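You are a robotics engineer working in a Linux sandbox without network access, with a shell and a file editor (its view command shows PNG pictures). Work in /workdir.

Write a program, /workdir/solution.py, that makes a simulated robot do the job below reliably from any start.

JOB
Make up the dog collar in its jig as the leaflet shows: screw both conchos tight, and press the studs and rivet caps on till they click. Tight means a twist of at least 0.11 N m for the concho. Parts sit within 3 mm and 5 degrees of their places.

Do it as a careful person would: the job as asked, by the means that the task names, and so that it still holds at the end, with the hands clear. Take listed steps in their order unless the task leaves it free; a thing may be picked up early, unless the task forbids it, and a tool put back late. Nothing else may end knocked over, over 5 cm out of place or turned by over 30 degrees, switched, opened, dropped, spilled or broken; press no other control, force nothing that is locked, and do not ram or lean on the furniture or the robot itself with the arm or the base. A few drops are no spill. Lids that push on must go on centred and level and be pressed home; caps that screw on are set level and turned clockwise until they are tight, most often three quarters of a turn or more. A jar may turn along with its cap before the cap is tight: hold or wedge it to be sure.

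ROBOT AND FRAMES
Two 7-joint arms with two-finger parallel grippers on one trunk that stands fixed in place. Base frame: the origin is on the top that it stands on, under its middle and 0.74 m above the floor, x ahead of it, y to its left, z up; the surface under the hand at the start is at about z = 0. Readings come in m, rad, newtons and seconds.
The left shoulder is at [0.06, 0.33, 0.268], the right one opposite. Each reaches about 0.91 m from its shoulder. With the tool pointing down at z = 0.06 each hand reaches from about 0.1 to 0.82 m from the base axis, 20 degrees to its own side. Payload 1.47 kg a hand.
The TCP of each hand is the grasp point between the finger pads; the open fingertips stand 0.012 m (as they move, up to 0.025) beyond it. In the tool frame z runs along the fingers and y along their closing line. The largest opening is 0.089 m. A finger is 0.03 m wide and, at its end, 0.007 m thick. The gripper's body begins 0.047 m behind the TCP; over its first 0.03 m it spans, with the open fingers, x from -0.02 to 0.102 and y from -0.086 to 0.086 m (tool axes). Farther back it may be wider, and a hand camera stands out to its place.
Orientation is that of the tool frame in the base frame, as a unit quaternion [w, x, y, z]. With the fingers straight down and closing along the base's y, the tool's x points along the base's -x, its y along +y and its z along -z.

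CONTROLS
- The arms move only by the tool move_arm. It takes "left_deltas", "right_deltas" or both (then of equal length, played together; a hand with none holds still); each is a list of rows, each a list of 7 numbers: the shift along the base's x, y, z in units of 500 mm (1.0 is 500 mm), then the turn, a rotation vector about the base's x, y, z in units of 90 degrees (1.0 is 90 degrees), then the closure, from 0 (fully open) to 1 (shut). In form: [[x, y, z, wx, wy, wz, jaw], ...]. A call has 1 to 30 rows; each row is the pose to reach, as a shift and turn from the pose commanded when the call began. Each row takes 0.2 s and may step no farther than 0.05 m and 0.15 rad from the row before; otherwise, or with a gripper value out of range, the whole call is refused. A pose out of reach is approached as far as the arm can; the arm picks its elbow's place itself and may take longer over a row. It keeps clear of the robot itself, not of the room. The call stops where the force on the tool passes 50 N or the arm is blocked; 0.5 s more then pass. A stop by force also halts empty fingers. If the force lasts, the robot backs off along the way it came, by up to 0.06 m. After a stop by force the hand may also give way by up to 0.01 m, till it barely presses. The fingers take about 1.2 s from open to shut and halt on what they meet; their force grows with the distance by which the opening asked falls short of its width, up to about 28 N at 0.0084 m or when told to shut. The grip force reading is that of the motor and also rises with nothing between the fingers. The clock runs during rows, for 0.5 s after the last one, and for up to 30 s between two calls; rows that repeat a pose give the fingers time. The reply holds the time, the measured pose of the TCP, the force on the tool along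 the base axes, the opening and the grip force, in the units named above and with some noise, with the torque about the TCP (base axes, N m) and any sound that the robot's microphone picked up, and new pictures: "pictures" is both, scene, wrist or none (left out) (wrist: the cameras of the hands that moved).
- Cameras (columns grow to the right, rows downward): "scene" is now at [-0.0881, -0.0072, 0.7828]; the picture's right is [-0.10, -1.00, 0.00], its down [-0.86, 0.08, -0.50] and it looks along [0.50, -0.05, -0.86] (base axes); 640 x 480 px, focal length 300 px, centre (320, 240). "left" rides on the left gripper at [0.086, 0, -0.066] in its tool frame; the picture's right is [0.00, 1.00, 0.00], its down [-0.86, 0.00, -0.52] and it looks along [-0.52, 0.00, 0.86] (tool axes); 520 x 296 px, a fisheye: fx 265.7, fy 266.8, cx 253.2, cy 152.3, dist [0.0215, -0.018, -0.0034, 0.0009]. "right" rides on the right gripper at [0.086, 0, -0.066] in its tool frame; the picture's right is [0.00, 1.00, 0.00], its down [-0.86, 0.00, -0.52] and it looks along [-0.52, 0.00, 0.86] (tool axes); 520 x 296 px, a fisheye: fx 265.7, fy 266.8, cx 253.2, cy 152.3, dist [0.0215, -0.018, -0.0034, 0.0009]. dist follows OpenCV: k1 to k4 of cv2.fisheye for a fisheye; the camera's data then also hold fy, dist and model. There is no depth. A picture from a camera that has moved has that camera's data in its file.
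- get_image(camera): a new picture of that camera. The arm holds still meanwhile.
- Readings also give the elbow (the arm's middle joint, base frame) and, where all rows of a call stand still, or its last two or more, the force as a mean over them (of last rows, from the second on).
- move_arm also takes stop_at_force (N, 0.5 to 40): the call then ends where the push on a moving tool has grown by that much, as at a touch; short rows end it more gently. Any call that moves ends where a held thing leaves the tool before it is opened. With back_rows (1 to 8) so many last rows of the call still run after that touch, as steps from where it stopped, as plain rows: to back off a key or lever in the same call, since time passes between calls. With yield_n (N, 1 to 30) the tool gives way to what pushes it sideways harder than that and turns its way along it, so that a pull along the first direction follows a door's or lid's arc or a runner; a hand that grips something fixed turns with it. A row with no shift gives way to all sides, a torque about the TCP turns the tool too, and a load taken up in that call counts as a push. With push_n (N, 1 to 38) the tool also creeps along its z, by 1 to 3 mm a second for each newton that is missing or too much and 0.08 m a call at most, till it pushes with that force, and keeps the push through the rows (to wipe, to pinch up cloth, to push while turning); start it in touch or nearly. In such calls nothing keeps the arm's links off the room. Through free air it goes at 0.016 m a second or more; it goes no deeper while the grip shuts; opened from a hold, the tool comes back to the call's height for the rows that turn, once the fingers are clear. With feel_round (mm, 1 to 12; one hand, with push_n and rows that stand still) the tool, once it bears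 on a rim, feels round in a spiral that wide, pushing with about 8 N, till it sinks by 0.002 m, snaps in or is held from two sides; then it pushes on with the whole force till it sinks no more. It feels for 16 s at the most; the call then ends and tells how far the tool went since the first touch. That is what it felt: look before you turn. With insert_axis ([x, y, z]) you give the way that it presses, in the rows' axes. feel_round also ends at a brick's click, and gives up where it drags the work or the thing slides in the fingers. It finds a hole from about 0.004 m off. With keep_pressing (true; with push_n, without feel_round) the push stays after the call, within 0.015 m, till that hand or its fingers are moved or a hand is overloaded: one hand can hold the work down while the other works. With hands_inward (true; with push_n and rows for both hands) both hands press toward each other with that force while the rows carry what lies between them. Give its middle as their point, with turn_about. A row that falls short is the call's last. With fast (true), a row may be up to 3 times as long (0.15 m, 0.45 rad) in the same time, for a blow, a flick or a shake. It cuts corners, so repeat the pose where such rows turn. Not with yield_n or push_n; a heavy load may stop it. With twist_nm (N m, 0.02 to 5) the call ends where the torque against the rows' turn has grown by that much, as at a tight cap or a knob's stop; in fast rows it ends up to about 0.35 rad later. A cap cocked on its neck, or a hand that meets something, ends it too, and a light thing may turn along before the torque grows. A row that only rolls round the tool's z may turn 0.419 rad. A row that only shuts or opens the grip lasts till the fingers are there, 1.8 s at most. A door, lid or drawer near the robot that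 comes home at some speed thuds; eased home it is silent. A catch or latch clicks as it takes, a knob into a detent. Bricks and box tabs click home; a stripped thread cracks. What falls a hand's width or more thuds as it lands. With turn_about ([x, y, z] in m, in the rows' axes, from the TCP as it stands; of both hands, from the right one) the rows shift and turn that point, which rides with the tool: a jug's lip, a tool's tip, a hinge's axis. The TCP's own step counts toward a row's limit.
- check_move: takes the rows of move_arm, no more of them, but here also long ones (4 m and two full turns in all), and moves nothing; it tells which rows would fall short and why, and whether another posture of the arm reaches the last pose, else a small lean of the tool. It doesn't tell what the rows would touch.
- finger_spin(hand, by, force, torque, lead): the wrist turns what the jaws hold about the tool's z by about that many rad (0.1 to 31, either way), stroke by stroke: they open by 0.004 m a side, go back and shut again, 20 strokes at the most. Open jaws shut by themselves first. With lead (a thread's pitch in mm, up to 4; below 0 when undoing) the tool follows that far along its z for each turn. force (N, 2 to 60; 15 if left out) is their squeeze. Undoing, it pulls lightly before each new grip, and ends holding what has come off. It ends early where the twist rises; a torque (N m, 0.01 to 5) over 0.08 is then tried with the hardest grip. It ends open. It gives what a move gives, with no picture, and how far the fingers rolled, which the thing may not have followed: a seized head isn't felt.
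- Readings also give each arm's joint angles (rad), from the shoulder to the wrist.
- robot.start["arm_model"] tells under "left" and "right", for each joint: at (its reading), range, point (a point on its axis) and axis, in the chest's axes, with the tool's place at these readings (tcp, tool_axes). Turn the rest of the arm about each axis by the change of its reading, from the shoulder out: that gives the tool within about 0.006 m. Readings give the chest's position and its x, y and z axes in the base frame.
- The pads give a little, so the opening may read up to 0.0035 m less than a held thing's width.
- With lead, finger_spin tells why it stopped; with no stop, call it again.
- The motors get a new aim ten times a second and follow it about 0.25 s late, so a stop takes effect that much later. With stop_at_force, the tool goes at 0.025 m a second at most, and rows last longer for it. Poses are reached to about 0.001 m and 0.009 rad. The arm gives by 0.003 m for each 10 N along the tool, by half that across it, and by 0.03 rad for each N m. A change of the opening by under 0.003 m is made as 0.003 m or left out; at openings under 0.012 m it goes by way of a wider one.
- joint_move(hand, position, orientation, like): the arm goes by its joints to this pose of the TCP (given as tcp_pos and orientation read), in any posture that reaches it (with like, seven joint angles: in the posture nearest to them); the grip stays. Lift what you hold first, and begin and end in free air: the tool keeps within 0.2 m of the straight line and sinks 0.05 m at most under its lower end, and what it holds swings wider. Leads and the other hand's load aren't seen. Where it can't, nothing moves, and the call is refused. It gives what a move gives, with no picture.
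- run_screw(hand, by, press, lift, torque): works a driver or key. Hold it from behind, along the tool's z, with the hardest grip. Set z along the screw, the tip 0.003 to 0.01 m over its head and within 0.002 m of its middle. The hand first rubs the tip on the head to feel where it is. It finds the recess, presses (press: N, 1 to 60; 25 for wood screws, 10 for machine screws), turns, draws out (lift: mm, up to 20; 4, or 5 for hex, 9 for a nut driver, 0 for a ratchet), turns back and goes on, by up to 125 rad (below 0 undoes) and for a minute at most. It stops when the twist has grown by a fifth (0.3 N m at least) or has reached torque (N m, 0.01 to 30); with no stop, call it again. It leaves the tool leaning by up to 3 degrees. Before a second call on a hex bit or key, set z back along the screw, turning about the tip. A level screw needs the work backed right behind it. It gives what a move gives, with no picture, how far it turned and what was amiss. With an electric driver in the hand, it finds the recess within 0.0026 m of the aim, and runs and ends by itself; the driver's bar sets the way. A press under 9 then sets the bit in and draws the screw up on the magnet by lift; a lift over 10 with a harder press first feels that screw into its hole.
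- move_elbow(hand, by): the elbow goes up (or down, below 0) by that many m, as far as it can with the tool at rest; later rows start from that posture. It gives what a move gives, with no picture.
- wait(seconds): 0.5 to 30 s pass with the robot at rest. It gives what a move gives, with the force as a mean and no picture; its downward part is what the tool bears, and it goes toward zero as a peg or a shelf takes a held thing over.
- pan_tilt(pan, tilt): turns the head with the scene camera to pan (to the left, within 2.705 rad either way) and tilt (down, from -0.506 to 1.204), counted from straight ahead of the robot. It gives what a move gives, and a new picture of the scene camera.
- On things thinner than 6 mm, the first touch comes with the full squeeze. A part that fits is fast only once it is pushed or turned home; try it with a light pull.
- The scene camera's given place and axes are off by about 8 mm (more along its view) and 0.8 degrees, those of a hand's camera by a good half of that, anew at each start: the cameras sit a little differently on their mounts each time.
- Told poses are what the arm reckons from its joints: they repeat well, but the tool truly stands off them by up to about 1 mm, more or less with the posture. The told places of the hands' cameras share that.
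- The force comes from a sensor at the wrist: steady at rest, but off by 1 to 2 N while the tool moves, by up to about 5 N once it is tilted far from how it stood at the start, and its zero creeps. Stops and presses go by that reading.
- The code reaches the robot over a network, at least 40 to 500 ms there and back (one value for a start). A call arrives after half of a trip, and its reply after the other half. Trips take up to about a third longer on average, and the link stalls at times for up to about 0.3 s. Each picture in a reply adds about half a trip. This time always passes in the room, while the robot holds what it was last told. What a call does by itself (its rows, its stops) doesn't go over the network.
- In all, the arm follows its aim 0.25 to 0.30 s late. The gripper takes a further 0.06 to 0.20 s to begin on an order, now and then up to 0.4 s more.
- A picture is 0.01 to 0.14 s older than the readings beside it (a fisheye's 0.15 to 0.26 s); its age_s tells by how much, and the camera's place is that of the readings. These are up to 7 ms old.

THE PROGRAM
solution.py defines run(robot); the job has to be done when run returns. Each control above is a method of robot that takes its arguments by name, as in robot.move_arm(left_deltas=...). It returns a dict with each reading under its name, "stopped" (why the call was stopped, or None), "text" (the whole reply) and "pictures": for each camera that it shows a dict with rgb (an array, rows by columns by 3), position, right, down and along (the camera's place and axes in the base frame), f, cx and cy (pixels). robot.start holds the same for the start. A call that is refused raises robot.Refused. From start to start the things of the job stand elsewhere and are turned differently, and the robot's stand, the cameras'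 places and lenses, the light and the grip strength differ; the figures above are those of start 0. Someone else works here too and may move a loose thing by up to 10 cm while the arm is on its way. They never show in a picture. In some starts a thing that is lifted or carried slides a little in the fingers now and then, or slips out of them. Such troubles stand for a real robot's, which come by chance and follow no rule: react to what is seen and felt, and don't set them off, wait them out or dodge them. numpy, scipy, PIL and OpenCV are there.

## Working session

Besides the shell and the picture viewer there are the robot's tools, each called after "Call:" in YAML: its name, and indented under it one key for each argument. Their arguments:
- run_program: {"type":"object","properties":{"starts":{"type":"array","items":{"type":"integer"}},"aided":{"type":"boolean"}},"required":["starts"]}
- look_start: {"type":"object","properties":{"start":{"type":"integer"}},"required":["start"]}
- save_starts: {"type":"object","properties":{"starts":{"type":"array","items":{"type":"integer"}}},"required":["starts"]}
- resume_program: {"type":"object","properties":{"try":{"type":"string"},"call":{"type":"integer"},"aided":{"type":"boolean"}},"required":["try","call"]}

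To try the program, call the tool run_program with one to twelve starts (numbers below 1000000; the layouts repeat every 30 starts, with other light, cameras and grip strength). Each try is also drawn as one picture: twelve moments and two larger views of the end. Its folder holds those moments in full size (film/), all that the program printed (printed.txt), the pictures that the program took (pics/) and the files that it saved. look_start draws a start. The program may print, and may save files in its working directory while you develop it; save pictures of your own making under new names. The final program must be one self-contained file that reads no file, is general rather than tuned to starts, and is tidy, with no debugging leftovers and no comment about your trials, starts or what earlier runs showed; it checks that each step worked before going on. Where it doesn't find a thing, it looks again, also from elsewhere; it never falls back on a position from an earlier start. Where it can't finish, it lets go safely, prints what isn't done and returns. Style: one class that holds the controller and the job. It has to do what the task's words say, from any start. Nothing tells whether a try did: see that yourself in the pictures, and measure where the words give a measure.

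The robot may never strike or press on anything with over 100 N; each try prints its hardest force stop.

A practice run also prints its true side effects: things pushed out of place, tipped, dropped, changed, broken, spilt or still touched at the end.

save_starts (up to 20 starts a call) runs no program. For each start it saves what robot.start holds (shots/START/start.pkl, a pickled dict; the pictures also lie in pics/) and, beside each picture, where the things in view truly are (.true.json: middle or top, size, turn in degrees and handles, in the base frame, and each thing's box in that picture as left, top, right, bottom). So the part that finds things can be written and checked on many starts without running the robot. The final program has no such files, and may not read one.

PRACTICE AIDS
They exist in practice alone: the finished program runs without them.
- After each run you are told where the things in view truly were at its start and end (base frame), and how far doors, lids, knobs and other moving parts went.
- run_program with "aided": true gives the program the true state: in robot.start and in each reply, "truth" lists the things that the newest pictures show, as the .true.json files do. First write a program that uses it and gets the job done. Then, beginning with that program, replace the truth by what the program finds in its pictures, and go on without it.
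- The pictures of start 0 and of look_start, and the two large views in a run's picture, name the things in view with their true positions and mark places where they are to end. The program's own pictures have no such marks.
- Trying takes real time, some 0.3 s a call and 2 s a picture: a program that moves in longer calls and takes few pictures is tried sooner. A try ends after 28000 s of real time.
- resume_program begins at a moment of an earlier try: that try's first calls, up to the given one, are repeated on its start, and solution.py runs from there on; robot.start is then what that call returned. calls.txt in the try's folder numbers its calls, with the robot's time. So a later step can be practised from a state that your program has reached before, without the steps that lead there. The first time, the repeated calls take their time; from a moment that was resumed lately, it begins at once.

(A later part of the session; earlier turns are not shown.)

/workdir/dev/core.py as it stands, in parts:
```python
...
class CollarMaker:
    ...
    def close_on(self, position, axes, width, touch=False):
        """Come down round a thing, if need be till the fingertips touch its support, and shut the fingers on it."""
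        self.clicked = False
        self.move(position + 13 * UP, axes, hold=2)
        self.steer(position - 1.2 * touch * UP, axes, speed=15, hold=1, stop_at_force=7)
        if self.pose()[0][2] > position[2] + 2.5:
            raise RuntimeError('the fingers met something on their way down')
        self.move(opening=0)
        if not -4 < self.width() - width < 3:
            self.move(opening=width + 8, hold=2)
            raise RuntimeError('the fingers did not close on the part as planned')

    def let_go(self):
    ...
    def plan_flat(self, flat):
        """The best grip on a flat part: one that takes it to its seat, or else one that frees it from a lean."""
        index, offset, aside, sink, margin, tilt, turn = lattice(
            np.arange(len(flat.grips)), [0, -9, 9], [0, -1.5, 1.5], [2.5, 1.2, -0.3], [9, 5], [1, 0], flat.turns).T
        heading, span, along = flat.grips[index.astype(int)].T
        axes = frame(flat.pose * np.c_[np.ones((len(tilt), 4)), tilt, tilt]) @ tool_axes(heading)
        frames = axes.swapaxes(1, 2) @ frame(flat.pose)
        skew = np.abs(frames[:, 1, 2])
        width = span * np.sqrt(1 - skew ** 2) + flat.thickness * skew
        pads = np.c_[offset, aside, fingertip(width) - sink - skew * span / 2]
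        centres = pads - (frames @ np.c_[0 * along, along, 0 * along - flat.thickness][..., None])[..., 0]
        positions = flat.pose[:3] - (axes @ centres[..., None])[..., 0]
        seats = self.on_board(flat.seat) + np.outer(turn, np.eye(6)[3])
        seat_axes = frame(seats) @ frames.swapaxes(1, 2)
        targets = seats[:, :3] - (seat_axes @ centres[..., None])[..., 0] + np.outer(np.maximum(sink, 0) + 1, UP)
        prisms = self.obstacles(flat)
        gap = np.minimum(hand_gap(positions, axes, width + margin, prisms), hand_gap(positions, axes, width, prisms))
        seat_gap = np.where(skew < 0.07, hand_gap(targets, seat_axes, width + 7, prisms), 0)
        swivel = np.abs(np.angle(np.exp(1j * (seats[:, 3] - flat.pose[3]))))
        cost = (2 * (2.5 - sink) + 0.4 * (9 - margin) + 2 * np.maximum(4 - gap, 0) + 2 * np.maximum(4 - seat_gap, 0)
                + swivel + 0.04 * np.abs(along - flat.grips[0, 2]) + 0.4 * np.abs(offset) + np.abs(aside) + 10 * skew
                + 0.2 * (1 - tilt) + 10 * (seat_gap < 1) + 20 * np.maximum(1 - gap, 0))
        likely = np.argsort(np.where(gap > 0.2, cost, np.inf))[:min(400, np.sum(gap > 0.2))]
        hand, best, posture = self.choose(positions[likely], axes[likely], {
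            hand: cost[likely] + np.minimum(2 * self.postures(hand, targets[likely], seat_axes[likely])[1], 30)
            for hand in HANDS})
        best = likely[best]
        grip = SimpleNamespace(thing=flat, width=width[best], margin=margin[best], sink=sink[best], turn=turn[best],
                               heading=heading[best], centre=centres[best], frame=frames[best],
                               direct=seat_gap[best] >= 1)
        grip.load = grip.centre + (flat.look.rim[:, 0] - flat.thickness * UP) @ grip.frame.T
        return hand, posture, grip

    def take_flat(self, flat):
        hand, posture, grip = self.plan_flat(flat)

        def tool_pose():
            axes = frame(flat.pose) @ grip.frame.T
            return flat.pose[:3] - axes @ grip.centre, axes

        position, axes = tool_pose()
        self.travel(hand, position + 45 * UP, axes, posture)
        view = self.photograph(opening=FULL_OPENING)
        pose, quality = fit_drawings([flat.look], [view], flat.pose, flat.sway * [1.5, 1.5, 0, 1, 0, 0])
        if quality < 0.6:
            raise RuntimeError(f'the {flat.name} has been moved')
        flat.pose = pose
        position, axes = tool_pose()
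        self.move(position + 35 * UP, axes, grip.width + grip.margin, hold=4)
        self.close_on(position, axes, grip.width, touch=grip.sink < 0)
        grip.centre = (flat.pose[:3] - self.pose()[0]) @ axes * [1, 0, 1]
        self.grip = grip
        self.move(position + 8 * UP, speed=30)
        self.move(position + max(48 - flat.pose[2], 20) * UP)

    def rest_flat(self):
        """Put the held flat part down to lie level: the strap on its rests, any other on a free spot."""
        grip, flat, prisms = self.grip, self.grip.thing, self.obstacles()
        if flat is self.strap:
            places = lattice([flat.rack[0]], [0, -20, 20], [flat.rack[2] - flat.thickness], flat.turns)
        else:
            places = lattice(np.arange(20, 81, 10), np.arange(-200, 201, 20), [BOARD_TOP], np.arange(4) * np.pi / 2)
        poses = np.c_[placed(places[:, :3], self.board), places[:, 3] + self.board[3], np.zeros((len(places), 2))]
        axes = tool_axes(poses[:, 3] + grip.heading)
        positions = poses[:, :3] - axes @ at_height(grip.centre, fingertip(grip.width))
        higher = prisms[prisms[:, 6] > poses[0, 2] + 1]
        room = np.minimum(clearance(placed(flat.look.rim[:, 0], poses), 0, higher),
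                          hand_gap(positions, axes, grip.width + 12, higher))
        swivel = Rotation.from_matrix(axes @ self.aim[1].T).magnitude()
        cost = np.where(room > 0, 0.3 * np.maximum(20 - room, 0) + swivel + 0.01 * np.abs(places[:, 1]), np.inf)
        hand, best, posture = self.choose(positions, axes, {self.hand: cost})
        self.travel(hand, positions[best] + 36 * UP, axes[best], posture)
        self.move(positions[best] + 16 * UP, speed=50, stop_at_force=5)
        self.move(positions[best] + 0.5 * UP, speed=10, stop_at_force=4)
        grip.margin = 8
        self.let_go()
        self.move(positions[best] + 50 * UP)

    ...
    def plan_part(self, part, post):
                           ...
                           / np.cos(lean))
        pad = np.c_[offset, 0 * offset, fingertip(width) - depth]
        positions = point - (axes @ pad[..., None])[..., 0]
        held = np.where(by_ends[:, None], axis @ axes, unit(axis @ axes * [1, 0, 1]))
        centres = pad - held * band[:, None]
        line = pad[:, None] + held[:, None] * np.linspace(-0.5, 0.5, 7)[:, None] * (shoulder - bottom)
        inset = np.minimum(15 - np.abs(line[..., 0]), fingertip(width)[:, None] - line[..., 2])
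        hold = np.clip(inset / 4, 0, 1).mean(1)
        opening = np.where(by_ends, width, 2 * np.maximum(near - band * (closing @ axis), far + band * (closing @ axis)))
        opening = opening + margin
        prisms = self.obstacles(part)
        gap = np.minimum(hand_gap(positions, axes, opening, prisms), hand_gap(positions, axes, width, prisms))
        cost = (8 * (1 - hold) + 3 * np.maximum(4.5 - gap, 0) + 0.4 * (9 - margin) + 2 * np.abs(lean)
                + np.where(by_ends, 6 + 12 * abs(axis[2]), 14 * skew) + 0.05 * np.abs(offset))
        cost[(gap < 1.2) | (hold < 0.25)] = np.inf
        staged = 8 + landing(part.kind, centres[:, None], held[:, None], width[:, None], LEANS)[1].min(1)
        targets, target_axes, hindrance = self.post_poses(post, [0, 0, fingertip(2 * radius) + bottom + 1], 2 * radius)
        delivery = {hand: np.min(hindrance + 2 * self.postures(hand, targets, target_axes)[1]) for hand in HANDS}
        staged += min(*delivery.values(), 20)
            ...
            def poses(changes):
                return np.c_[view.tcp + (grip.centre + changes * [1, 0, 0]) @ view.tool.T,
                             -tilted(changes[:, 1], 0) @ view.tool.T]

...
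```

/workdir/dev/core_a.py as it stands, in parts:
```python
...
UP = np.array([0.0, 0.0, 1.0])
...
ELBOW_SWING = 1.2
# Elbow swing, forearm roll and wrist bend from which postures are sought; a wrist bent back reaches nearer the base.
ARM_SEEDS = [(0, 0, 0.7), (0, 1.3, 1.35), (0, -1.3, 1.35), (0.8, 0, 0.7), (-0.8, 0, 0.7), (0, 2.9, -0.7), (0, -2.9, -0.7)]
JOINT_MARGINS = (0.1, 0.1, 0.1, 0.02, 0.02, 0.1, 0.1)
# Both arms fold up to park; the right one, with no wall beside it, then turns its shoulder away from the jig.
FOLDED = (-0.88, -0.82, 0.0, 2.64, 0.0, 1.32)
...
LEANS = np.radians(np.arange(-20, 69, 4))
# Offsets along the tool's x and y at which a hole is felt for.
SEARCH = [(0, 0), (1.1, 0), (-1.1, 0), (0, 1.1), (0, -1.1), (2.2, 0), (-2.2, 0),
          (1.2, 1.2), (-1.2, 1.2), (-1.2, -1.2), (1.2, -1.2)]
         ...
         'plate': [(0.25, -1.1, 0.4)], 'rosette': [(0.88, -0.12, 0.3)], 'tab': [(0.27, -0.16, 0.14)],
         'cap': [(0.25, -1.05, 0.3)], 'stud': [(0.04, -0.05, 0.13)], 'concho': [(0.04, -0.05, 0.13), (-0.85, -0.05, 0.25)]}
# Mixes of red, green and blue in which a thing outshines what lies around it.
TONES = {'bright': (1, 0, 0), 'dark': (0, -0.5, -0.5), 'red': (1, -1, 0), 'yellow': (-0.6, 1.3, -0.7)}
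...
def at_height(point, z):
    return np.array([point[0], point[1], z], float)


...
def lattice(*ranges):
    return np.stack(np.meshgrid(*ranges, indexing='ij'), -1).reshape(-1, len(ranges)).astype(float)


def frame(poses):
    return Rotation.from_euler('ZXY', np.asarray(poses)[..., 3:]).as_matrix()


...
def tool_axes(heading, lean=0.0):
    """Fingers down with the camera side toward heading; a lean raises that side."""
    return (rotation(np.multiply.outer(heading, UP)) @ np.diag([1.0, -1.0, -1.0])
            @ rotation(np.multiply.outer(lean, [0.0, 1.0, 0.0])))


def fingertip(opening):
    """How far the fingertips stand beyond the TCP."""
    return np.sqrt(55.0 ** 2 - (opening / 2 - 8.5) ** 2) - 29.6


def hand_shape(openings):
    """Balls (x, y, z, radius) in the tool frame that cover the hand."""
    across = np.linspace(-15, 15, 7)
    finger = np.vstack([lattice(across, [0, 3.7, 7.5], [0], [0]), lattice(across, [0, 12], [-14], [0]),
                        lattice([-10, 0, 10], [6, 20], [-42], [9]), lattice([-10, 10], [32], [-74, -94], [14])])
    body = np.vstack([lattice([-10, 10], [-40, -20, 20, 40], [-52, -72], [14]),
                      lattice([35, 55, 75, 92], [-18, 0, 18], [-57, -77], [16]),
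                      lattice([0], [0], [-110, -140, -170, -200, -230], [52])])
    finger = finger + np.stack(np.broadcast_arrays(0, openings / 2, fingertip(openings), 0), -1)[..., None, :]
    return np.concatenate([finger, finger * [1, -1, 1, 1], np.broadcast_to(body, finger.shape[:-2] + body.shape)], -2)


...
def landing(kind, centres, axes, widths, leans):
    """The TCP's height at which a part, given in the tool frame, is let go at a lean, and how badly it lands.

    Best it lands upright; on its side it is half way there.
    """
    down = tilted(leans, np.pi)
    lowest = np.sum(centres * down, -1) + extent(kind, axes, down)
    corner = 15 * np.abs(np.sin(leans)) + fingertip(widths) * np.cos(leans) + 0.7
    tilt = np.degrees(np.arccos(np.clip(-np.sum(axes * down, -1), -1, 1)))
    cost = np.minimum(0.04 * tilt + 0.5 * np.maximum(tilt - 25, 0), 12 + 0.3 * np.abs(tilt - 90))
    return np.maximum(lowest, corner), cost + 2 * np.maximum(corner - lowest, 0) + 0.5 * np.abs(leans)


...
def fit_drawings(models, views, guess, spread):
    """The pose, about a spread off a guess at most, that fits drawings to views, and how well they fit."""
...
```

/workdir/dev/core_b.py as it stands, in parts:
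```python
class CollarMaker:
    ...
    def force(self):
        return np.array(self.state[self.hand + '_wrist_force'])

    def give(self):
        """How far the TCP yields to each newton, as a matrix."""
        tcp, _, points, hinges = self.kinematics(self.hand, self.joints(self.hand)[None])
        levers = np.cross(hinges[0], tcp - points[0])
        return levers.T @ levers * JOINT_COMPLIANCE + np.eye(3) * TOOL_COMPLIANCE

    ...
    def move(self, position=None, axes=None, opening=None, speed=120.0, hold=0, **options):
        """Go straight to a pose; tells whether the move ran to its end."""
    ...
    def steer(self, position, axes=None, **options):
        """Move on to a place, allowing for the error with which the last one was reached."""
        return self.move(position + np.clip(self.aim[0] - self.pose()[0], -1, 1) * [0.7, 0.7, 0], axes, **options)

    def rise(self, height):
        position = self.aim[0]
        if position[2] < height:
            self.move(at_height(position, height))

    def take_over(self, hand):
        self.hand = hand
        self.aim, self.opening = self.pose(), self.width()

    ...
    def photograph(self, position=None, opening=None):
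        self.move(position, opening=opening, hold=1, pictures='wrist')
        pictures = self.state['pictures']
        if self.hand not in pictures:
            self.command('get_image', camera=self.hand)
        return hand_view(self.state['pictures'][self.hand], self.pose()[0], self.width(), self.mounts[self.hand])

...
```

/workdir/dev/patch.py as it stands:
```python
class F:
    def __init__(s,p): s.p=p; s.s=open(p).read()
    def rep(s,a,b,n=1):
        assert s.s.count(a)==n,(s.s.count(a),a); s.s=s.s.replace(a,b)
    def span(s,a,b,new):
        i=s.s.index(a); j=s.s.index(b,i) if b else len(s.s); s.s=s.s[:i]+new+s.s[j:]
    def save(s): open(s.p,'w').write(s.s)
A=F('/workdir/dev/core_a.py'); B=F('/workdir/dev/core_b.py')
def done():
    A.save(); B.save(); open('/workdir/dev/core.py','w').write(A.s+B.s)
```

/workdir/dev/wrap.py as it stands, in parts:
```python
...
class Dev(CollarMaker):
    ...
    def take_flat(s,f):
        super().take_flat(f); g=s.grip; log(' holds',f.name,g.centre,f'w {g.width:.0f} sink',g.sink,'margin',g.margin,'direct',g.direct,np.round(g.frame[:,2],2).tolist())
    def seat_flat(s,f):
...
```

```bash
cd /workdir; cut -c1-220 runs/027_start120/log.txt | grep -v "fit "
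```

```text
== a 2 1.5 [267. -96.  13.] -86.0 0 [266.8 -96.1  14. ] [3.9 0.  0. ] 1.07
 touched 179 [267.7 -95.8  37.1] [0.5 0.3 0. ] w 27.6 g 0.0 stopped in row 8 (right hand): the force on the tool changed by as much as was asked; the commanded pose now lies on the row's line, as far along as the tool go
 pushed 180 [268. -96.  37.] [0.  2.5 2.5] w 27.6 g 0.0 None
 closed 181 [267.7 -96.   38.1] [0.5 0.3 5.6] w 21.1 g 0.2 None
 lifted 182 [267.3 -96.   51.5] [ 0.3  0.1 -0.2] w 20.8 g 0.0 None
 squeezed 183 [267.3 -96.   51.4] [ 0.3  0.  -0.3] w 0.0 g 23.1 None
  truth ([0.267, -0.096, 0.013], 0, -86.0)
== b 6 1.5 [267. -96.  13.] -86.0 0 [267.  -96.1  14. ] [3.8 0.  0. ] 1.03
 touched 192 [267.3 -96.7  36.9] [0.3 0.2 0.4] w 27.6 g 0.1 stopped in row 8 (right hand): the force on the tool changed by as much as was asked; the commanded pose now lies on the row's line, as far along as the tool go
 pushed 193 [267.4 -96.7  36.9] [1.1 0.6 4.2] w 27.6 g 0.0 None
 closed 194 [266.9 -96.9  37.1] [-0.6  0.   5.5] w 20.8 g 0.6 None
 lifted 195 [266.5 -97.7  49.8] [ 0.3 -0.2 -0.1] w 20.8 g 0.1 None
 squeezed 196 [266.5 -97.6  49.8] [ 0.3 -0.3 -0.1] w 0.0 g 22.3 None
  truth ([0.267, -0.096, 0.013], 0, -86.0)
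== c 6 22 [267. -96.  13.] -86.0 0 [266.8 -96.2  14. ] [3.9 0.  0. ] 1.06
 touched 205 [267.3 -96.3  37.1] [ 0.1  0.2 -0.2] w 28.3 g 0.1 stopped in row 8 (right hand): the force on the tool changed by as much as was asked; the commanded pose now lies on the row's line, as far along as the tool
 pushed 206 [267.3 -96.2  36.9] [0.  0.  6.6] w 28.3 g 0.2 None
   . 207 move_arm [268.3 -96.2  38.5] [-0.4, -0.6, 1.4] stopped in row 1 (right hand): the held thing left the tool; the commanded pose is now the measured one
 closed 207 [268.3 -96.2  38.5] [-0.4 -0.6  1.4] w 0.0 g 20.8 stopped in row 1 (right hand): the held thing left the tool; the commanded pose is now the measured one
   . 208 move_arm [268.5 -95.8  47.3] [-0.1, -0.1, -0.3] stopped in row 3 (right hand): the held thing left the tool; the commanded pose is now the measured one
 lifted 208 [268.5 -95.8  47.3] [-0.1 -0.1 -0.3] w 0.0 g 22.8 stopped in row 3 (right hand): the held thing left the tool; the commanded pose is now the measured one
 squeezed 209 [268.7 -95.6  47.7] [-0.1  0.1 -0.3] w 0.0 g 23.0 None
  truth ([0.267, -0.096, 0.013], 0, -86.0)
== d 14 1.5 [267. -96.  13.] -86.0 0 [266.7 -96.2  14. ] [3.8 0.  0. ] 1.06
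 touched 218 [266.6 -95.9  37.3] [ 0.  -0.4  0.2] w 27.6 g 0.1 stopped in row 9 (right hand): the force on the tool changed by as much as was asked; the commanded pose now lies on the row's line, as far along as the tool
 pushed 219 [266.3 -96.   37.2] [ 0.4  0.9 12.1] w 28.1 g 0.5 None
 closed 220 [266.4 -96.   37.5] [ 0.   1.3 13. ] w 20.4 g 0.5 None
 lifted 221 [263.6 -99.3  45.7] [ 0.3 -0.1  0.3] w 19.9 g 0.0 None
 squeezed 222 [263.6 -99.3  45.7] [ 0.3 -0.1  0.4] w 0.0 g 22.1 None
  truth ([0.267, -0.097, 0.013], 0, -86.0)
== e 14 22 [267. -97.  13.] -86.0 0 [266.8 -96.3  14. ] [3.5 0.  0. ] 1.07
 touched 231 [266.7 -95.9  37.2] [ 0.1  0.1 -0.1] w 28.1 g 0.1 stopped in row 9 (right hand): the force on the tool changed by as much as was asked; the commanded pose now lies on the row's line, as far along as the tool
 pushed 232 [266.5 -96.   37.2] [ 1.1  1.1 11.6] w 28.8 g 2.0 None
 closed 233 [265.3 -96.2  38. ] [-4.8  0.1 16.4] w 0.0 g 22.5 None
   . 234 move_arm [264.1 -98.9  44.1] [0.5, -0.2, -0.2] stopped in row 4 (right hand): the held thing left the tool; the commanded pose is now the measured one
 lifted 234 [264.1 -98.9  44.1] [ 0.5 -0.2 -0.2] w 0.0 g 22.5 stopped in row 4 (right hand): the held thing left the tool; the commanded pose is now the measured one
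 squeezed 235 [264.3 -99.   44. ] [ 0.4 -0.3 -0.1] w 0.0 g 22.8 None
  truth ([0.267, -0.097, 0.013], 0, -86.0)
== f 2 3.5 [267. -97.  13.] -86.0 0 [267.  -96.1  14. ] [3.5 0.  0. ] 1.07
 touched 244 [266.8 -96.5  37.1] [-0.3  0.  -0.2] w 28.3 g 0.0 stopped in row 8 (right hand): the force on the tool changed by as much as was asked; the commanded pose now lies on the row's line, as far along as the tool
 pushed 245 [266.9 -96.5  37. ] [-1.  -0.8  2.4] w 28.3 g 0.1 None
 closed 246 [267.  -96.1  38.9] [-2.3 -1.9  7.8] w 18.7 g 1.2 None
 lifted 247 [266.8 -96.3  50.9] [ 0.1 -0.5 -0.1] w 18.4 g 0.1 None
 squeezed 248 [266.8 -96.3  50.8] [ 0.  -0.4 -0.2] w 0.0 g 21.0 None
  truth ([0.267, -0.097, 0.013], 0, -87.0)
== g 1 1.5 [267. -97.  13.] -87.0 0 [266.7 -96.2  14. ] [3.3 0.  0. ] 1.07
 touched 257 [266.9 -96.4  34.6] [-0.2  0.1  0.6] w 78.0 g 0.3 stopped in row 2 (right hand): the force on the tool changed by as much as was asked; the commanded pose now lies on the row's line, as far along as the tool
 pushed 258 [266.9 -96.4  34.6] [-0.3 -0.1  0.6] w 78.0 g 0.8 None
 closed 259 [266.9 -96.4  34.6] [-0.1 -0.1 -0.2] w 70.8 g 0.1 None
 lifted 260 [266.7 -96.4  49.6] [ 0.2 -0.5 -0.4] w 70.8 g 0.0 None
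 squeezed 261 [266.6 -96.4  49.5] [ 0.2 -0.5 -0.3] w 0.0 g 21.6 None
  truth ([0.267, -0.097, 0.013], 0, -87.0)
== h 6 22 [267. -97.  13.] -87.0 0 [267.4 -96.5  14. ] [3.1 0.  0. ] 0.86
 touched 270 [267.2 -89.6  40.3] [ 0.1 -0.3  0.6] w 28.3 g 0.1 stopped in row 9 (right hand): the force on the tool changed by as much as was asked; the commanded pose now lies on the row's line, as far along as the tool
 pushed 271 [267.2 -89.7  40.4] [0.2 1.8 4.8] w 28.3 g 0.5 None
 closed 272 [266.7 -90.   40.5] [-4.5 -1.4 15.9] w 22.1 g 28.1 None
 lifted 273 [265.9 -91.4  53.2] [ 0.2 -0.6 -0.1] w 22.1 g 28.3 None
 squeezed 274 [266.  -91.4  53.3] [ 0.2 -0.6 -0.1] w 22.1 g 27.7 None
  truth ([0.266, -0.098, 0.026], 0, -87.0)
END 277 533.6 1.776252302
```

```bash
cd /workdir; cat > dev/exp_pinch.py <<'E'
plate=m.flats[1]
m.take_over('right'); m.grip=None
def truth():
    m.photograph()
    t=[t for t in m.robot.truth if 'plate' in t['name']]
    return t[0] if t else None
def rep(): return f'z {m.pose()[0][2]:.1f} F{m.force()} w {m.width():.1f}'
Q=np.pi/2
for push,heading,width,margin,lean in [(1,Q,22,6,0.3),(-2,Q,22,6,0.3),(1,Q,22,6,-0.3),(1,Q,22,6,0.15),(1,Q,22,6,-0.15),(6,Q,22,6,0.15),(1,Q,22,6,0.07),(1,Q,22,6,0.5),(-2,Q,22,6,0.5),(1,Q,22,9,0.3),(1,Q+0.05,22,6,0.3),(1,0,72.6,5,0.3),(-4,0,72.6,5,0.3)]:
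    m.rise(85); m.move(opening=FULL_OPENING,hold=5)
    t=truth(); c=np.array(t['centre'])*1000; yaw=np.radians(t['yaw']+90)
    pose,q=fit_drawings([plate.look],[m.photograph()],np.r_[c[:2],14,yaw,0,0],plate.sway*[1,1,0,1,0,0])
    axes=tool_axes(pose[3]+heading,lean)
    pos=at_height(pose,12)-axes@[-15*np.sign(lean),0,fingertip(width+margin)]
    m.move(pos+30*UP,axes,width+margin,hold=8); m.move(pos+8*UP,hold=2)
    m.steer(pos-4*UP,speed=5,stop_at_force=3); a=rep()
    m.move(m.aim[0]+m.give()@(m.force()-push*UP),hold=2); b=rep()
    m.move(opening=0); c2=rep()
    m.move(m.aim[0]+15*UP,speed=20,hold=2); d=rep()
    t=truth(); log('==',push,round(heading,2),width,margin,lean,f'plan {pos[2]:.1f} |',a,'|',b,'|',c2,'|',d,t and (t['centre'],t['tilt'],t['yaw']))
    if m.width()>10:
        m.move(m.aim[0]-20*UP,speed=10,stop_at_force=3)
    m.move(opening=width+8,hold=8)
E
```

```text
(no output)
```

Call:
resume_program:
  try: "026_start120"
  call: 173
  aided: true

```text
start 120: the program ran to its end; ended at 644 s after 164 calls; force stops 0; side effects: none; picture: runs/028_start120/film.png
truly, at the start (base frame, m): tan face strap middle [0.363, -0.055, 0.024], turned -90.0 degrees; brass collar plate middle [0.288, 0.02, 0.022], turned -90.0 degrees; red rosette middle [0.288, -0.155, 0.023], turned -90.0 degrees; red rosette middle [0.288, -0.215, 0.023], turned -90.0 degrees; lead ring tab middle [0.361, 0.207, 0.036], turned -90.0 degrees; rivet cap middle [0.412, -0.116, 0.006], turned 85.0 degrees; rivet cap middle [0.32, 0.012, 0.018], turned 167.0 degrees; concho middle [0.412, 0.069, 0.007], turned -167.0 degrees; concho middle [0.393, -0.396, 0.013], turned 108.0 degrees; cone stud middle [0.365, 0.292, 0.006], turned 19.0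 degrees; cone stud middle [0.321, 0.04, 0.019], turned -9.0 degrees; cone stud middle [0.317, 0.109, 0.019], turned 178.0 degrees; cone stud middle [0.408, -0.35, 0.007], turned 123.0 degrees; cone stud middle [0.391, -0.294, 0.019], turned 97.0 degrees; cone stud middle [0.325, -0.267, 0.019], turned -73.0 degrees; collar leaflet middle [0.565, 0.056, 0.133], turned -89.0 degrees
truly, at the end (base frame, m): tan face strap middle [0.209, -0.042, 0.018], turned -90.0 degrees; brass collar plate middle [0.267, -0.095, 0.013], turned -86.0 degrees; red rosette middle [0.286, -0.15, 0.023], turned -91.0 degrees; red rosette middle [0.288, -0.215, 0.023], turned -90.0 degrees; lead ring tab middle [0.361, 0.207, 0.036], turned -90.0 degrees; rivet cap middle [0.412, -0.116, 0.006], turned 85.0 degrees; rivet cap middle [0.32, 0.012, 0.018], turned 167.0 degrees; concho middle [0.412, 0.069, 0.007], turned -167.0 degrees; cone stud middle [0.365, 0.292, 0.006], turned 19.0 degrees; cone stud middle [0.321, 0.04, 0.019], turned -9.0 degrees; cone stud middle [0.317, 0.109, 0.019], turned 178.0 degrees; cone stud middle [0.391, -0.294, 0.019], turned 97.0 degrees; cone stud middle [0.325, -0.267, 0.019], turned -73.0 degrees; collar board middle [0.28, -0.055, 0.013], turned -90.0 degrees; collar strap middle [0.21, -0.051, 0.02], turned -90.0 degrees; folded orange t-shirt middle [0.113, 0.716, 0.029], turned -89.0 degrees
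```

```bash
cd /workdir; cut -c1-260 runs/028_start120/log.txt | grep -v "fit " | grep -v "^   \."
```

```text
== 1 1.57 22 6 0.3 plan 40.4 | z 40.3 F[ 0.1 -0.4  0.3] w 27.6 | z 40.3 F[ 0.1 -0.2  0.2] w 27.6 | z 40.5 F[0.9 0.  0.5] w 22.1 | z 54.8 F[ 0.2 -0.1 -0.4] w 22.1 ([0.267, -0.098, 0.027], 0, -86.0)
== -2 1.57 22 6 0.3 plan 40.4 | z 40.2 F[0.1 0.  0.4] w 27.6 | z 41.5 F[0.2 0.1 0.2] w 27.6 | z 41.7 F[ 0.6 -0.5  1.5] w 0.0 | z 51.3 F[ 0.4 -0.3  0.2] w 0.0 ([0.267, -0.097, 0.013], 0, -86.0)
== 1 1.57 22 6 -0.3 plan 40.4 | z 40.3 F[0.  0.5 0.5] w 27.6 | z 40.3 F[0.1 0.5 0.6] w 27.6 | z 40.5 F[-0.1 -0.4  0.7] w 22.1 | z 55.3 F[ 0.1 -0.4 -0.5] w 22.1 ([0.267, -0.097, 0.028], 0, -86.0)
== 1 1.57 22 6 0.15 plan 39.1 | z 38.9 F[0.7 0.2 0.2] w 27.6 | z 38.9 F[0.6 0.1 0.1] w 27.6 | z 39.1 F[0.1 0.3 0.7] w 22.1 | z 54.1 F[ 0.   0.1 -0.6] w 22.1 ([0.267, -0.097, 0.028], 0, -86.0)
== 1 1.57 22 6 -0.15 plan 39.1 | z 38.9 F[ 0.2 -0.3  0.1] w 28.1 | z 38.9 F[ 0.1 -0.3 -0.2] w 28.1 | z 39.1 F[-0.5 -0.1  0.4] w 22.1 | z 53.6 F[-0.1  0.  -0.5] w 22.1 ([0.268, -0.097, 0.027], 0, -86.0)
== 6 1.57 22 6 0.15 plan 39.1 | z 39.2 F[-0.3  0.   0.3] w 28.1 | z 39.0 F[0.2 1.7 5.2] w 28.1 | z 39.2 F[-2.1 -0.6  8.3] w 22.1 | z 51.1 F[-0.3 -0.4 -1. ] w 22.1 ([0.266, -0.098, 0.025], 0, -86.0)
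== 1 1.57 22 6 0.07 plan 38.1 | z 38.1 F[-0.2 -0.4  0.3] w 27.6 | z 38.1 F[-0.4 -0.4  0.1] w 28.1 | z 39.0 F[-0.1 -0.8  3.8] w 0.0 | z 46.7 F[ 0.3 -0.3 -0.3] w 0.0 ([0.267, -0.098, 0.013], 0, -86.0)
== 1 1.57 22 6 0.5 plan 41.2 | z 41.2 F[-0.4 -0.4  0.3] w 28.1 | z 41.2 F[ 0.2 -0.5  0. ] w 28.1 | z 41.4 F[ 0.7 -0.1  0.6] w 22.1 | z 55.5 F[ 0.1  0.2 -0.2] w 22.1 ([0.266, -0.098, 0.027], 0, -86.0)
== -2 1.57 22 6 0.5 plan 41.2 | z 41.4 F[-0.1 -0.6  0.9] w 27.6 | z 42.3 F[ 0.2 -0.4 -0.2] w 27.6 | z 42.6 F[1.3 0.1 1.8] w 0.0 | z 49.1 F[ 0.4 -0.4 -0.3] w 0.0 ([0.267, -0.098, 0.013], 0, -87.0)
== 1 1.57 22 9 0.3 plan 40.3 | z 40.1 F[ 0.  -0.2 -0.1] w 30.7 | z 40.2 F[ 0.1 -0.1 -0.4] w 30.7 | z 40.6 F[-2.  -3.4  6.9] w 22.1 | z 54.4 F[ 0.1 -0.4 -0.6] w 22.1 ([0.267, -0.097, 0.027], 0, -86.0)
== 1 1.62 22 6 0.3 plan 40.4 | z 40.6 F[-0.4 -0.7  1.1] w 27.6 | z 40.3 F[-0.1 -0.3  0. ] w 27.6 | z 40.5 F[ 0.4 -0.3  1.1] w 22.1 | z 55.6 F[ 0.3 -0.5  0. ] w 22.1 ([0.267, -0.097, 0.028], 0, -87.0)
== 1 0 72.6 5 0.3 plan 32.0 | z 33.6 F[-0.1  0.4  0.9] w 78.0 | z 33.6 F[0.1 0.5 1.1] w 78.0 | z 34.3 F[-4.5 -1.6 14.8] w 72.0 | z 48.2 F[ 0.2 -0.4 -0.5] w 72.0 ([0.266, -0.097, 0.027], 0, -86.0)
== -4 0 72.6 5 0.3 plan 32.0 | z 33.7 F[0.2 0.3 0.6] w 77.5 | z 35.8 F[-0.1 -0.2 -0.2] w 77.5 | z 41.8 F[ 3.2 -4.7 18.8] w 0.0 | z 46.7 F[ 0.  -0.5 -0.3] w 0.0 ([0.267, -0.095, 0.013], 0, -86.0)
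END 337 644.4 2.629974475
```

```bash
cd /workdir/dev; cat > /tmp/p.py <<'E'
from patch import *
A.rep("""# Elbow swing, forearm roll and wrist bend from which postures are sought; a wrist bent back reaches nearer the base.
ARM_SEEDS = [(0, 0, 0.7), (0, 1.3, 1.35), (0, -1.3, 1.35), (0.8, 0, 0.7), (-0.8, 0, 0.7), (0, 2.9, -0.7), (0, -2.9, -0.7)]
""","""# Elbow swing, forearm roll and wrist bend from which postures are sought; a wrist bent back reaches nearer the base.
ARM_SEEDS = [(0, 0, 0.7), (0, 1.3, 1.35), (0, -1.3, 1.35), (0.8, 0, 0.7), (-0.8, 0, 0.7),
             (0, 2.9, -0.7), (0, -2.9, -0.7)]
""")
A.rep("""         'cap': [(0.25, -1.05, 0.3)], 'stud': [(0.04, -0.05, 0.13)], 'concho': [(0.04, -0.05, 0.13), (-0.85, -0.05, 0.25)]}""",
"""         'cap': [(0.25, -1.05, 0.3)], 'stud': [(0.04, -0.05, 0.13)],
         'concho': [(0.04, -0.05, 0.13), (-0.85, -0.05, 0.25)]}""")
A.rep("""# Offsets along the tool's x and y at which a hole is felt for.
""","""# Holds on a flat part: its offset along the tool's x, the fingertips' depth below it, and the hand's lean.
# Level fingertips ride over a thin part on a bare top; their corners catch it.
HOLDS = np.vstack([lattice([0, -9, 9], [2.5, 1.2], [0]), (-12.5, -0.3, 0.25), (12.5, -0.3, -0.25)])
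# Offsets along the tool's x and y at which a hole is felt for.
""".replace("np.vstack([lattice([0, -9, 9], [2.5, 1.2], [0]), (-12.5, -0.3, 0.25), (12.5, -0.3, -0.25)])",
 "np.array([(offset, sink, 0) for offset in (0, -9, 9) for sink in (2.5, 1.2)]\n                 + [(-12.5, -0.3, 0.25), (12.5, -0.3, -0.25)])"))
A.rep("""def hand_shape(openings):""","""def finger_corner(opening, lean):
    \"\"\"How far the fingers of a leaning hand reach below the TCP.\"\"\"
    return 15 * np.abs(np.sin(lean)) + fingertip(opening) * np.cos(lean)


def hand_shape(openings):""")
A.rep("corner = 15 * np.abs(np.sin(leans)) + fingertip(widths) * np.cos(leans) + 0.7","corner = finger_corner(widths, leans) + 0.7")
B.rep("""        self.move(opening=0)
        if not -4 < self.width() - width < 3:
            self.move(opening=width + 8, hold=2)
            raise RuntimeError('the fingers did not close on the part as planned')
""","""        for opening in [width - 6] * touch + [0]:
            self.move(opening=opening)
            if not -4 < self.width() - width < 3:
                self.move(opening=width + 8, hold=2)
                raise RuntimeError('the fingers did not close on the part as planned')
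""")
B.rep("""        index, offset, aside, sink, margin, tilt, turn = lattice(
            np.arange(len(flat.grips)), [0, -9, 9], [0, -1.5, 1.5], [2.5, 1.2, -0.3], [9, 5], [1, 0], flat.turns).T
        heading, span, along = flat.grips[index.astype(int)].T
        axes = frame(flat.pose * np.c_[np.ones((len(tilt), 4)), tilt, tilt]) @ tool_axes(heading)
""","""        way, hold, aside, margin, tilt, turn = lattice(
            np.arange(len(flat.grips)), np.arange(len(HOLDS)), [0, -1.5, 1.5], [9, 5], [1, 0], flat.turns).T
        heading, span, along = flat.grips[way.astype(int)].T
        offset, sink, lean = HOLDS[hold.astype(int)].T
        axes = frame(flat.pose * np.c_[np.ones((len(tilt), 4)), tilt, tilt]) @ tool_axes(heading, lean)
""")
B.rep("pads = np.c_[offset, aside, fingertip(width) - sink - skew * span / 2]","pads = np.c_[offset, aside, fingertip(width) - sink - skew * span / 2 + (15 - np.abs(offset)) * np.abs(lean)]")
B.rep("""                + 0.2 * (1 - tilt) + 10 * (seat_gap < 1) + 20 * np.maximum(1 - gap, 0))""",
"""                + 0.2 * (1 - tilt) + 10 * (seat_gap < 1) + 20 * np.maximum(1 - gap, 0) + 0.2 * np.abs(lean) * span)""")
B.rep("""heading=heading[best], centre=centres[best], frame=frames[best],""","""heading=heading[best], lean=lean[best], centre=centres[best], frame=frames[best],""")
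B.rep("touch=grip.sink < 0)","touch=bool(grip.lean))")
B.rep("""        axes = tool_axes(poses[:, 3] + grip.heading)
        positions = poses[:, :3] - axes @ at_height(grip.centre, fingertip(grip.width))
""","""        axes = tool_axes(poses[:, 3] + grip.heading, grip.lean)
        positions = poses[:, :3] - axes @ grip.centre * [1, 1, 0] + finger_corner(grip.width, grip.lean) * UP
""")
B.rep("""        opening = np.where(by_ends, width, 2 * np.maximum(near - band * (closing @ axis), far + band * (closing @ axis)))
        opening = opening + margin
""","""        shift = band * (closing @ axis)
        opening = np.where(by_ends, width, 2 * np.maximum(near - shift, far + shift)) + margin
""")
done()
E
./py /tmp/p.py 2>&1 || (cp /tmp/p.py p_tmp.py; ./py p_tmp.py); awk 'length>120' core.py; sed -i "s/'margin',g.margin,'direct'/'lean',g.lean,'margin',g.margin,'direct'/" wrap.py; grep -n "HOLDS" -B2 -A2 core_a.py; cat py
echo '{"bad":12,"time":3000,"drop":4,"strap":0,"only":["strap","plate","rosette","tab"]}' > cfg.json
```

```text
63-# Holds on a flat part: its offset along the tool's x, the fingertips' depth below it, and the hand's lean.
64-# Level fingertips ride over a thin part on a bare top; their corners catch it.
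65:HOLDS = np.array([(offset, sink, 0) for offset in (0, -9, 9) for sink in (2.5, 1.2)]
66-                 + [(-12.5, -0.3, 0.25), (12.5, -0.3, -0.25)])
67-# Offsets along the tool's x and y at which a hole is felt for.
#!/bin/bash
cd /workdir/dev; OMP_NUM_THREADS=1 OPENBLAS_NUM_THREADS=1 PYTHONPATH=/workdir/dev:$PYTHONPATH exec python3 "$@"
```

Call:
run_program:
  starts: [120,124,127,139]
  aided: true

```text
start 120: the program ran to its end; ended at 1113 s after 597 calls; force stops 0; side effects: none; picture: runs/029_start120/film.png
truly, at the start (base frame, m): tan face strap middle [0.363, -0.055, 0.024], turned -90.0 degrees; brass collar plate middle [0.288, 0.02, 0.022], turned -90.0 degrees; red rosette middle [0.288, -0.155, 0.023], turned -90.0 degrees; red rosette middle [0.288, -0.215, 0.023], turned -90.0 degrees; lead ring tab middle [0.361, 0.207, 0.036], turned -90.0 degrees; rivet cap middle [0.412, -0.116, 0.006], turned 85.0 degrees; rivet cap middle [0.32, 0.012, 0.018], turned 167.0 degrees; concho middle [0.412, 0.069, 0.007], turned -167.0 degrees; concho middle [0.393, -0.396, 0.013], turned 108.0 degrees; cone stud middle [0.365, 0.292, 0.006], turned 19.0 degrees; cone stud middle [0.321, 0.04, 0.019], turned -9.0 degrees; cone stud middle [0.317, 0.109, 0.019], turned 178.0 degrees; cone stud middle [0.408, -0.35, 0.007], turned 123.0 degrees; cone stud middle [0.391, -0.294, 0.019], turned 97.0 degrees; cone stud middle [0.325, -0.267, 0.019], turned -73.0 degrees; collar leaflet middle [0.565, 0.056, 0.133], turned -89.0 degrees
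truly, at the end (base frame, m): tan face strap middle [0.21, -0.042, 0.018], turned -90.0 degrees; brass collar plate middle [0.21, -0.043, 0.021], turned -90.0 degrees; red rosette middle [0.209, 0.053, 0.021], turned -76.0 degrees; red rosette middle [0.21, -0.139, 0.021], turned -108.0 degrees; lead ring tab middle [0.21, 0.133, 0.034], turned -90.0 degrees; rivet cap middle [0.412, -0.116, 0.006], turned 85.0 degrees; rivet cap middle [0.32, 0.012, 0.018], turned 167.0 degrees; concho middle [0.412, 0.069, 0.007], turned -167.0 degrees; concho middle [0.393, -0.396, 0.013], turned 108.0 degrees; cone stud middle [0.365, 0.292, 0.006], turned 19.0 degrees; cone stud middle [0.321, 0.04, 0.019], turned -9.0 degrees; cone stud middle [0.317, 0.109, 0.019], turned 178.0 degrees; cone stud middle [0.408, -0.35, 0.007], turned 123.0 degrees; cone stud middle [0.391, -0.294, 0.019], turned 97.0 degrees; cone stud middle [0.325, -0.267, 0.019], turned -73.0 degrees; folded orange t-shirt middle [0.113, 0.716, 0.029], turned -89.0 degrees
Setback: DEV DROP.
Setback: DEV DROP.
Setback: DEV DROP.
Setback: DEV DROP.
Setback: DEV DROP.
Setback: DEV DROP.
Setback: DEV DROP.
Setback: DEV DROP.
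Setback: DEV DROP.
Setback: DEV DROP.
Setback: DEV DROP.
Setback: DEV DROP.
Setback: DEV DROP.
Setback: no clear route for the right arm.
Setback: no clear route for the right arm.
Setback: no hand can get there.
Setback: no clear route for the right arm.
Setback: DEV DROP.
Setback: DEV DROP.
Setback: DEV DROP.
Not done: stud on post 1, stud on post 2, concho on post 3, stud on post 4, cap on post 5, cap on post 6, stud on post 7, concho on post 8, stud on post 9, stud on post 10.

start 124: the program ran to its end; ended at 1131 s after 566 calls; force stops 0; side effects: none; picture: runs/029_start124/film.png
truly, at the start (base frame, m): tan face strap middle [0.413, -0.005, 0.024], turned -90.0 degrees; brass collar plate middle [0.338, 0.07, 0.022], turned -90.0 degrees; red rosette middle [0.338, -0.105, 0.023], turned -90.0 degrees; red rosette middle [0.338, -0.165, 0.023], turned -90.0 degrees; lead ring tab middle [0.411, 0.257, 0.036], turned -90.0 degrees; rivet cap middle [0.503, -0.107, 0.006], turned 18.0 degrees; rivet cap middle [0.366, 0.173, 0.018], turned -131.0 degrees; concho middle [0.36, -0.005, 0.019], turned -163.0 degrees; concho middle [0.459, -0.254, 0.013], turned 40.0 degrees; cone stud middle [0.265, 0.336, 0.006], turned 145.0 degrees; cone stud middle [0.458, 0.161, 0.007], turned 73.0 degrees; cone stud middle [0.499, 0.014, 0.007], turned -44.0 degrees; cone stud middle [0.466, -0.312, 0.009], turned -19.0 degrees; cone stud middle [0.41, -0.295, 0.019], turned -137.0 degrees; cone stud middle [0.4, -0.255, 0.021], turned 90.0 degrees; collar board middle [0.33, -0.005, 0.013], turned -90.0 degrees
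truly, at the end (base frame, m): tan face strap middle [0.26, 0.006, 0.018], turned -90.0 degrees; brass collar plate middle [0.26, 0.007, 0.021], turned -90.0 degrees; red rosette middle [0.259, 0.103, 0.021], turned -108.0 degrees; red rosette middle [0.26, -0.09, 0.021], turned -37.0 degrees; lead ring tab middle [0.259, 0.182, 0.034], turned -90.0 degrees; rivet cap middle [0.503, -0.107, 0.006], turned 18.0 degrees; rivet cap middle [0.366, 0.173, 0.018], turned -131.0 degrees; concho middle [0.36, -0.005, 0.019], turned -163.0 degrees; concho middle [0.459, -0.254, 0.013], turned 40.0 degrees; cone stud middle [0.265, 0.336, 0.006], turned 145.0 degrees; cone stud middle [0.458, 0.161, 0.007], turned 73.0 degrees; cone stud middle [0.499, 0.014, 0.007], turned -44.0 degrees; cone stud middle [0.466, -0.312, 0.009], turned -19.0 degrees; cone stud middle [0.41, -0.295, 0.019], turned -137.0 degrees; cone stud middle [0.4, -0.255, 0.021], turned 90.0 degrees; folded orange t-shirt middle [0.163, 0.766, 0.029], turned -89.0 degrees
Setback: DEV DROP.
Setback: DEV DROP.
Setback: DEV DROP.
Setback: the fingers did not close on the part as planned.
Setback: DEV DROP.
Setback: DEV DROP.
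Setback: DEV DROP.
Setback: DEV DROP.
Setback: DEV DROP.
Setback: DEV DROP.
Setback: DEV DROP.
Setback: DEV DROP.
Setback: DEV DROP.
Setback: DEV DROP.
Setback: no hand can get there.
Setback: DEV DROP.
Setback: DEV DROP.
Setback: DEV DROP.
Not done: stud on post 1, stud on post 2, concho on post 3, stud on post 4, cap on post 5, cap on post 6, stud on post 7, concho on post 8, stud on post 9, stud on post 10.

start 127: the program ran to its end; ended at 833 s after 419 calls; force stops 0; side effects: none; picture: runs/029_start127/film.png
truly, at the start (base frame, m): tan face strap middle [0.363, -0.105, 0.024], turned -90.0 degrees; brass collar plate middle [0.288, -0.03, 0.022], turned -90.0 degrees; red rosette middle [0.288, -0.205, 0.023], turned -90.0 degrees; red rosette middle [0.288, -0.265, 0.023], turned -90.0 degrees; lead ring tab middle [0.361, 0.157, 0.036], turned -90.0 degrees; rivet cap middle [0.405, 0.152, 0.006], turned 18.0 degrees; rivet cap middle [0.46, -0.213, 0.006], turned 75.0 degrees; concho middle [0.423, 0.042, 0.007], turned -137.0 degrees; concho middle [0.351, -0.392, 0.019], turned 37.0 degrees; cone stud middle [0.277, 0.241, 0.007], turned 159.0 degrees; cone stud middle [0.437, -0.159, 0.007], turned 39.0 degrees; cone stud middle [0.429, -0.069, 0.007], turned 159.0 degrees; cone stud middle [0.248, -0.452, 0.007], turned -179.0 degrees; cone stud middle [0.337, -0.453, 0.009], turned -97.0 degrees; cone stud middle [0.38, -0.334, 0.019], turned -155.0 degrees; collar leaflet middle [0.586, -0.009, 0.133], turned -89.0 degrees
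truly, at the end (base frame, m): tan face strap middle [0.21, -0.093, 0.018], turned -90.0 degrees; brass collar plate middle [0.211, -0.093, 0.021], turned -89.0 degrees; red rosette middle [0.211, 0.003, 0.021], turned -59.0 degrees; red rosette middle [0.189, -0.193, 0.019], turned -109.0 degrees; lead ring tab middle [0.361, 0.157, 0.036], turned -90.0 degrees; rivet cap middle [0.46, -0.213, 0.006], turned 75.0 degrees; concho middle [0.423, 0.042, 0.007], turned -137.0 degrees; concho middle [0.351, -0.392, 0.019], turned 37.0 degrees; cone stud middle [0.277, 0.241, 0.007], turned 159.0 degrees; cone stud middle [0.437, -0.159, 0.007], turned 39.0 degrees; cone stud middle [0.429, -0.069, 0.007], turned 159.0 degrees; cone stud middle [0.248, -0.452, 0.007], turned -179.0 degrees; cone stud middle [0.337, -0.453, 0.009], turned -97.0 degrees; cone stud middle [0.38, -0.334, 0.019], turned -155.0 degrees; folded orange t-shirt middle [0.114, 0.666, 0.029], turned -89.0 degrees; folded orange t-shirt middle [0.131, 0.671, 0.009], turned -91.0 degrees
Setback: DEV DROP.
Setback: DEV DROP.
Setback: DEV DROP.
Setback: DEV DROP.
Setback: DEV DROP.
Setback: DEV DROP.
Setback: DEV DROP.
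Setback: DEV DROP.
Setback: DEV DROP.
Setback: DEV DROP.
Setback: DEV DROP.
Setback: DEV DROP.
Setback: no clear route for the right arm.
Setback: no clear route for the right arm.
Setback: no clear route for the right arm.
Setback: no clear route for the right arm.
Setback: no clear route for the right arm.
Setback: no clear route for the right arm.
Setback: no clear route for the right arm.
Setback: no clear route for the right arm.
Setback: no clear route for the right arm.
Setback: no clear route for the right arm.
Setback: no clear route for the right arm.
Setback: no clear route for the right arm.
Setback: no clear route for the right arm.
Setback: no clear route for the right arm.
Setback: no clear route for the right arm.
Setback: no clear route for the right arm.
Setback: no clear route for the right arm.
Setback: no clear route for the right arm.
Setback: no clear route for the right arm.
Setback: no clear route for the right arm.
Setback: no clear route for the right arm.
Setback: no clear route for the right arm.
Setback: no clear route for the right arm.
Setback: no clear route for the right arm.
Setback: no clear route for the right arm.
Setback: no clear route for the right arm.
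Setback: no clear route for the right arm.
Setback: no clear route for the right arm.
Setback: no clear route for the right arm.
Setback: no clear route for the right arm.
Setback: no clear route for the right arm.
Setback: no clear route for the right arm.
Setback: no clear route for the right arm.
Setback: no clear route for the right arm.
Setback: no clear route for the right arm.
Setback: no clear route for the right arm.
Setback: no clear route for the right arm.
Setback: no clear route for the right arm.
Setback: no clear route for the right arm.
Setback: no clear route for the right arm.
Setback: no clear route for the right arm.
Setback: no clear route for the right arm.
Setback: no clear route for the right arm.
Setback: no clear route for the right arm.
Setback: no clear route for the right arm.
Setback: no clear route for the right arm.
Setback: no clear route for the right arm.
Setback: no clear route for the right arm.
Not done: tab, rosette, stud on post 1, stud on post 2, concho on post 3, stud on post 4, cap on post 5, cap on post 6, stud on post 7, concho on post 8, stud on post 9, stud on post 10.

start 139: the program ran to its end; ended at 1256 s after 587 calls; force stops 1, the hardest at 50 N; side effects: none; picture: runs/029_start139/film.png
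truly, at the start (base frame, m): tan face strap middle [0.363, 0.045, 0.024], turned -90.0 degrees; brass collar plate middle [0.288, 0.12, 0.022], turned -90.0 degrees; red rosette middle [0.288, -0.055, 0.023], turned -90.0 degrees; red rosette middle [0.288, -0.115, 0.023], turned -90.0 degrees; lead ring tab middle [0.361, 0.307, 0.036], turned -90.0 degrees; rivet cap middle [0.428, 0.098, 0.006], turned 127.0 degrees; rivet cap middle [0.414, 0.134, 0.006], turned -1.0 degrees; concho middle [0.288, -0.001, 0.019], turned 90.0 degrees; concho middle [0.338, -0.185, 0.019], turned 7.0 degrees; cone stud middle [0.32, 0.312, 0.019], turned -73.0 degrees; cone stud middle [0.288, 0.29, 0.021], turned 90.0 degrees; cone stud middle [0.442, 0.222, 0.007], turned 96.0 degrees; cone stud middle [0.354, -0.296, 0.006], turned 100.0 degrees; cone stud middle [0.388, -0.229, 0.019], turned -14.0 degrees; cone stud middle [0.243, -0.275, 0.019], turned 58.0 degrees; collar leaflet middle [0.57, 0.047, 0.133], turned -89.0 degrees
truly, at the end (base frame, m): tan face strap middle [0.211, 0.056, 0.018], turned -90.0 degrees; brass collar plate middle [0.211, 0.056, 0.021], turned -90.0 degrees; red rosette middle [0.211, 0.152, 0.021], turned -4.0 degrees; red rosette middle [0.21, -0.04, 0.021], turned -108.0 degrees; lead ring tab middle [0.21, 0.232, 0.034], turned -90.0 degrees; rivet cap middle [0.428, 0.098, 0.006], turned 127.0 degrees; rivet cap middle [0.414, 0.134, 0.006], turned -1.0 degrees; concho middle [0.288, -0.001, 0.019], turned 90.0 degrees; concho middle [0.338, -0.185, 0.019], turned 7.0 degrees; cone stud middle [0.32, 0.312, 0.019], turned -73.0 degrees; cone stud middle [0.288, 0.29, 0.021], turned 90.0 degrees; cone stud middle [0.243, -0.275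, 0.019], turned 58.0 degrees; folded orange t-shirt middle [0.114, 0.816, 0.029], turned -89.0 degrees; folded orange t-shirt middle [0.131, 0.821, 0.009], turned -91.0 degrees
Setback: DEV DROP.
Setback: DEV DROP.
Setback: DEV DROP.
Setback: DEV DROP.
Setback: DEV DROP.
Setback: the fingers did not close on the part as planned.
Setback: DEV DROP.
Setback: DEV DROP.
Setback: DEV DROP.
Setback: DEV DROP.
Setback: the fingers did not close on the part as planned.
Setback: DEV DROP.
Setback: DEV DROP.
Setback: DEV DROP.
Setback: DEV DROP.
Setback: DEV DROP.
Setback: DEV DROP.
Setback: no clear route for the right arm.
Setback: no hand can get there.
Setback: DEV DROP.
Not done: stud on post 1, stud on post 2, concho on post 3, stud on post 4, cap on post 5, cap on post 6, stud on post 7, concho on post 8, stud on post 9, stud on post 10.
```

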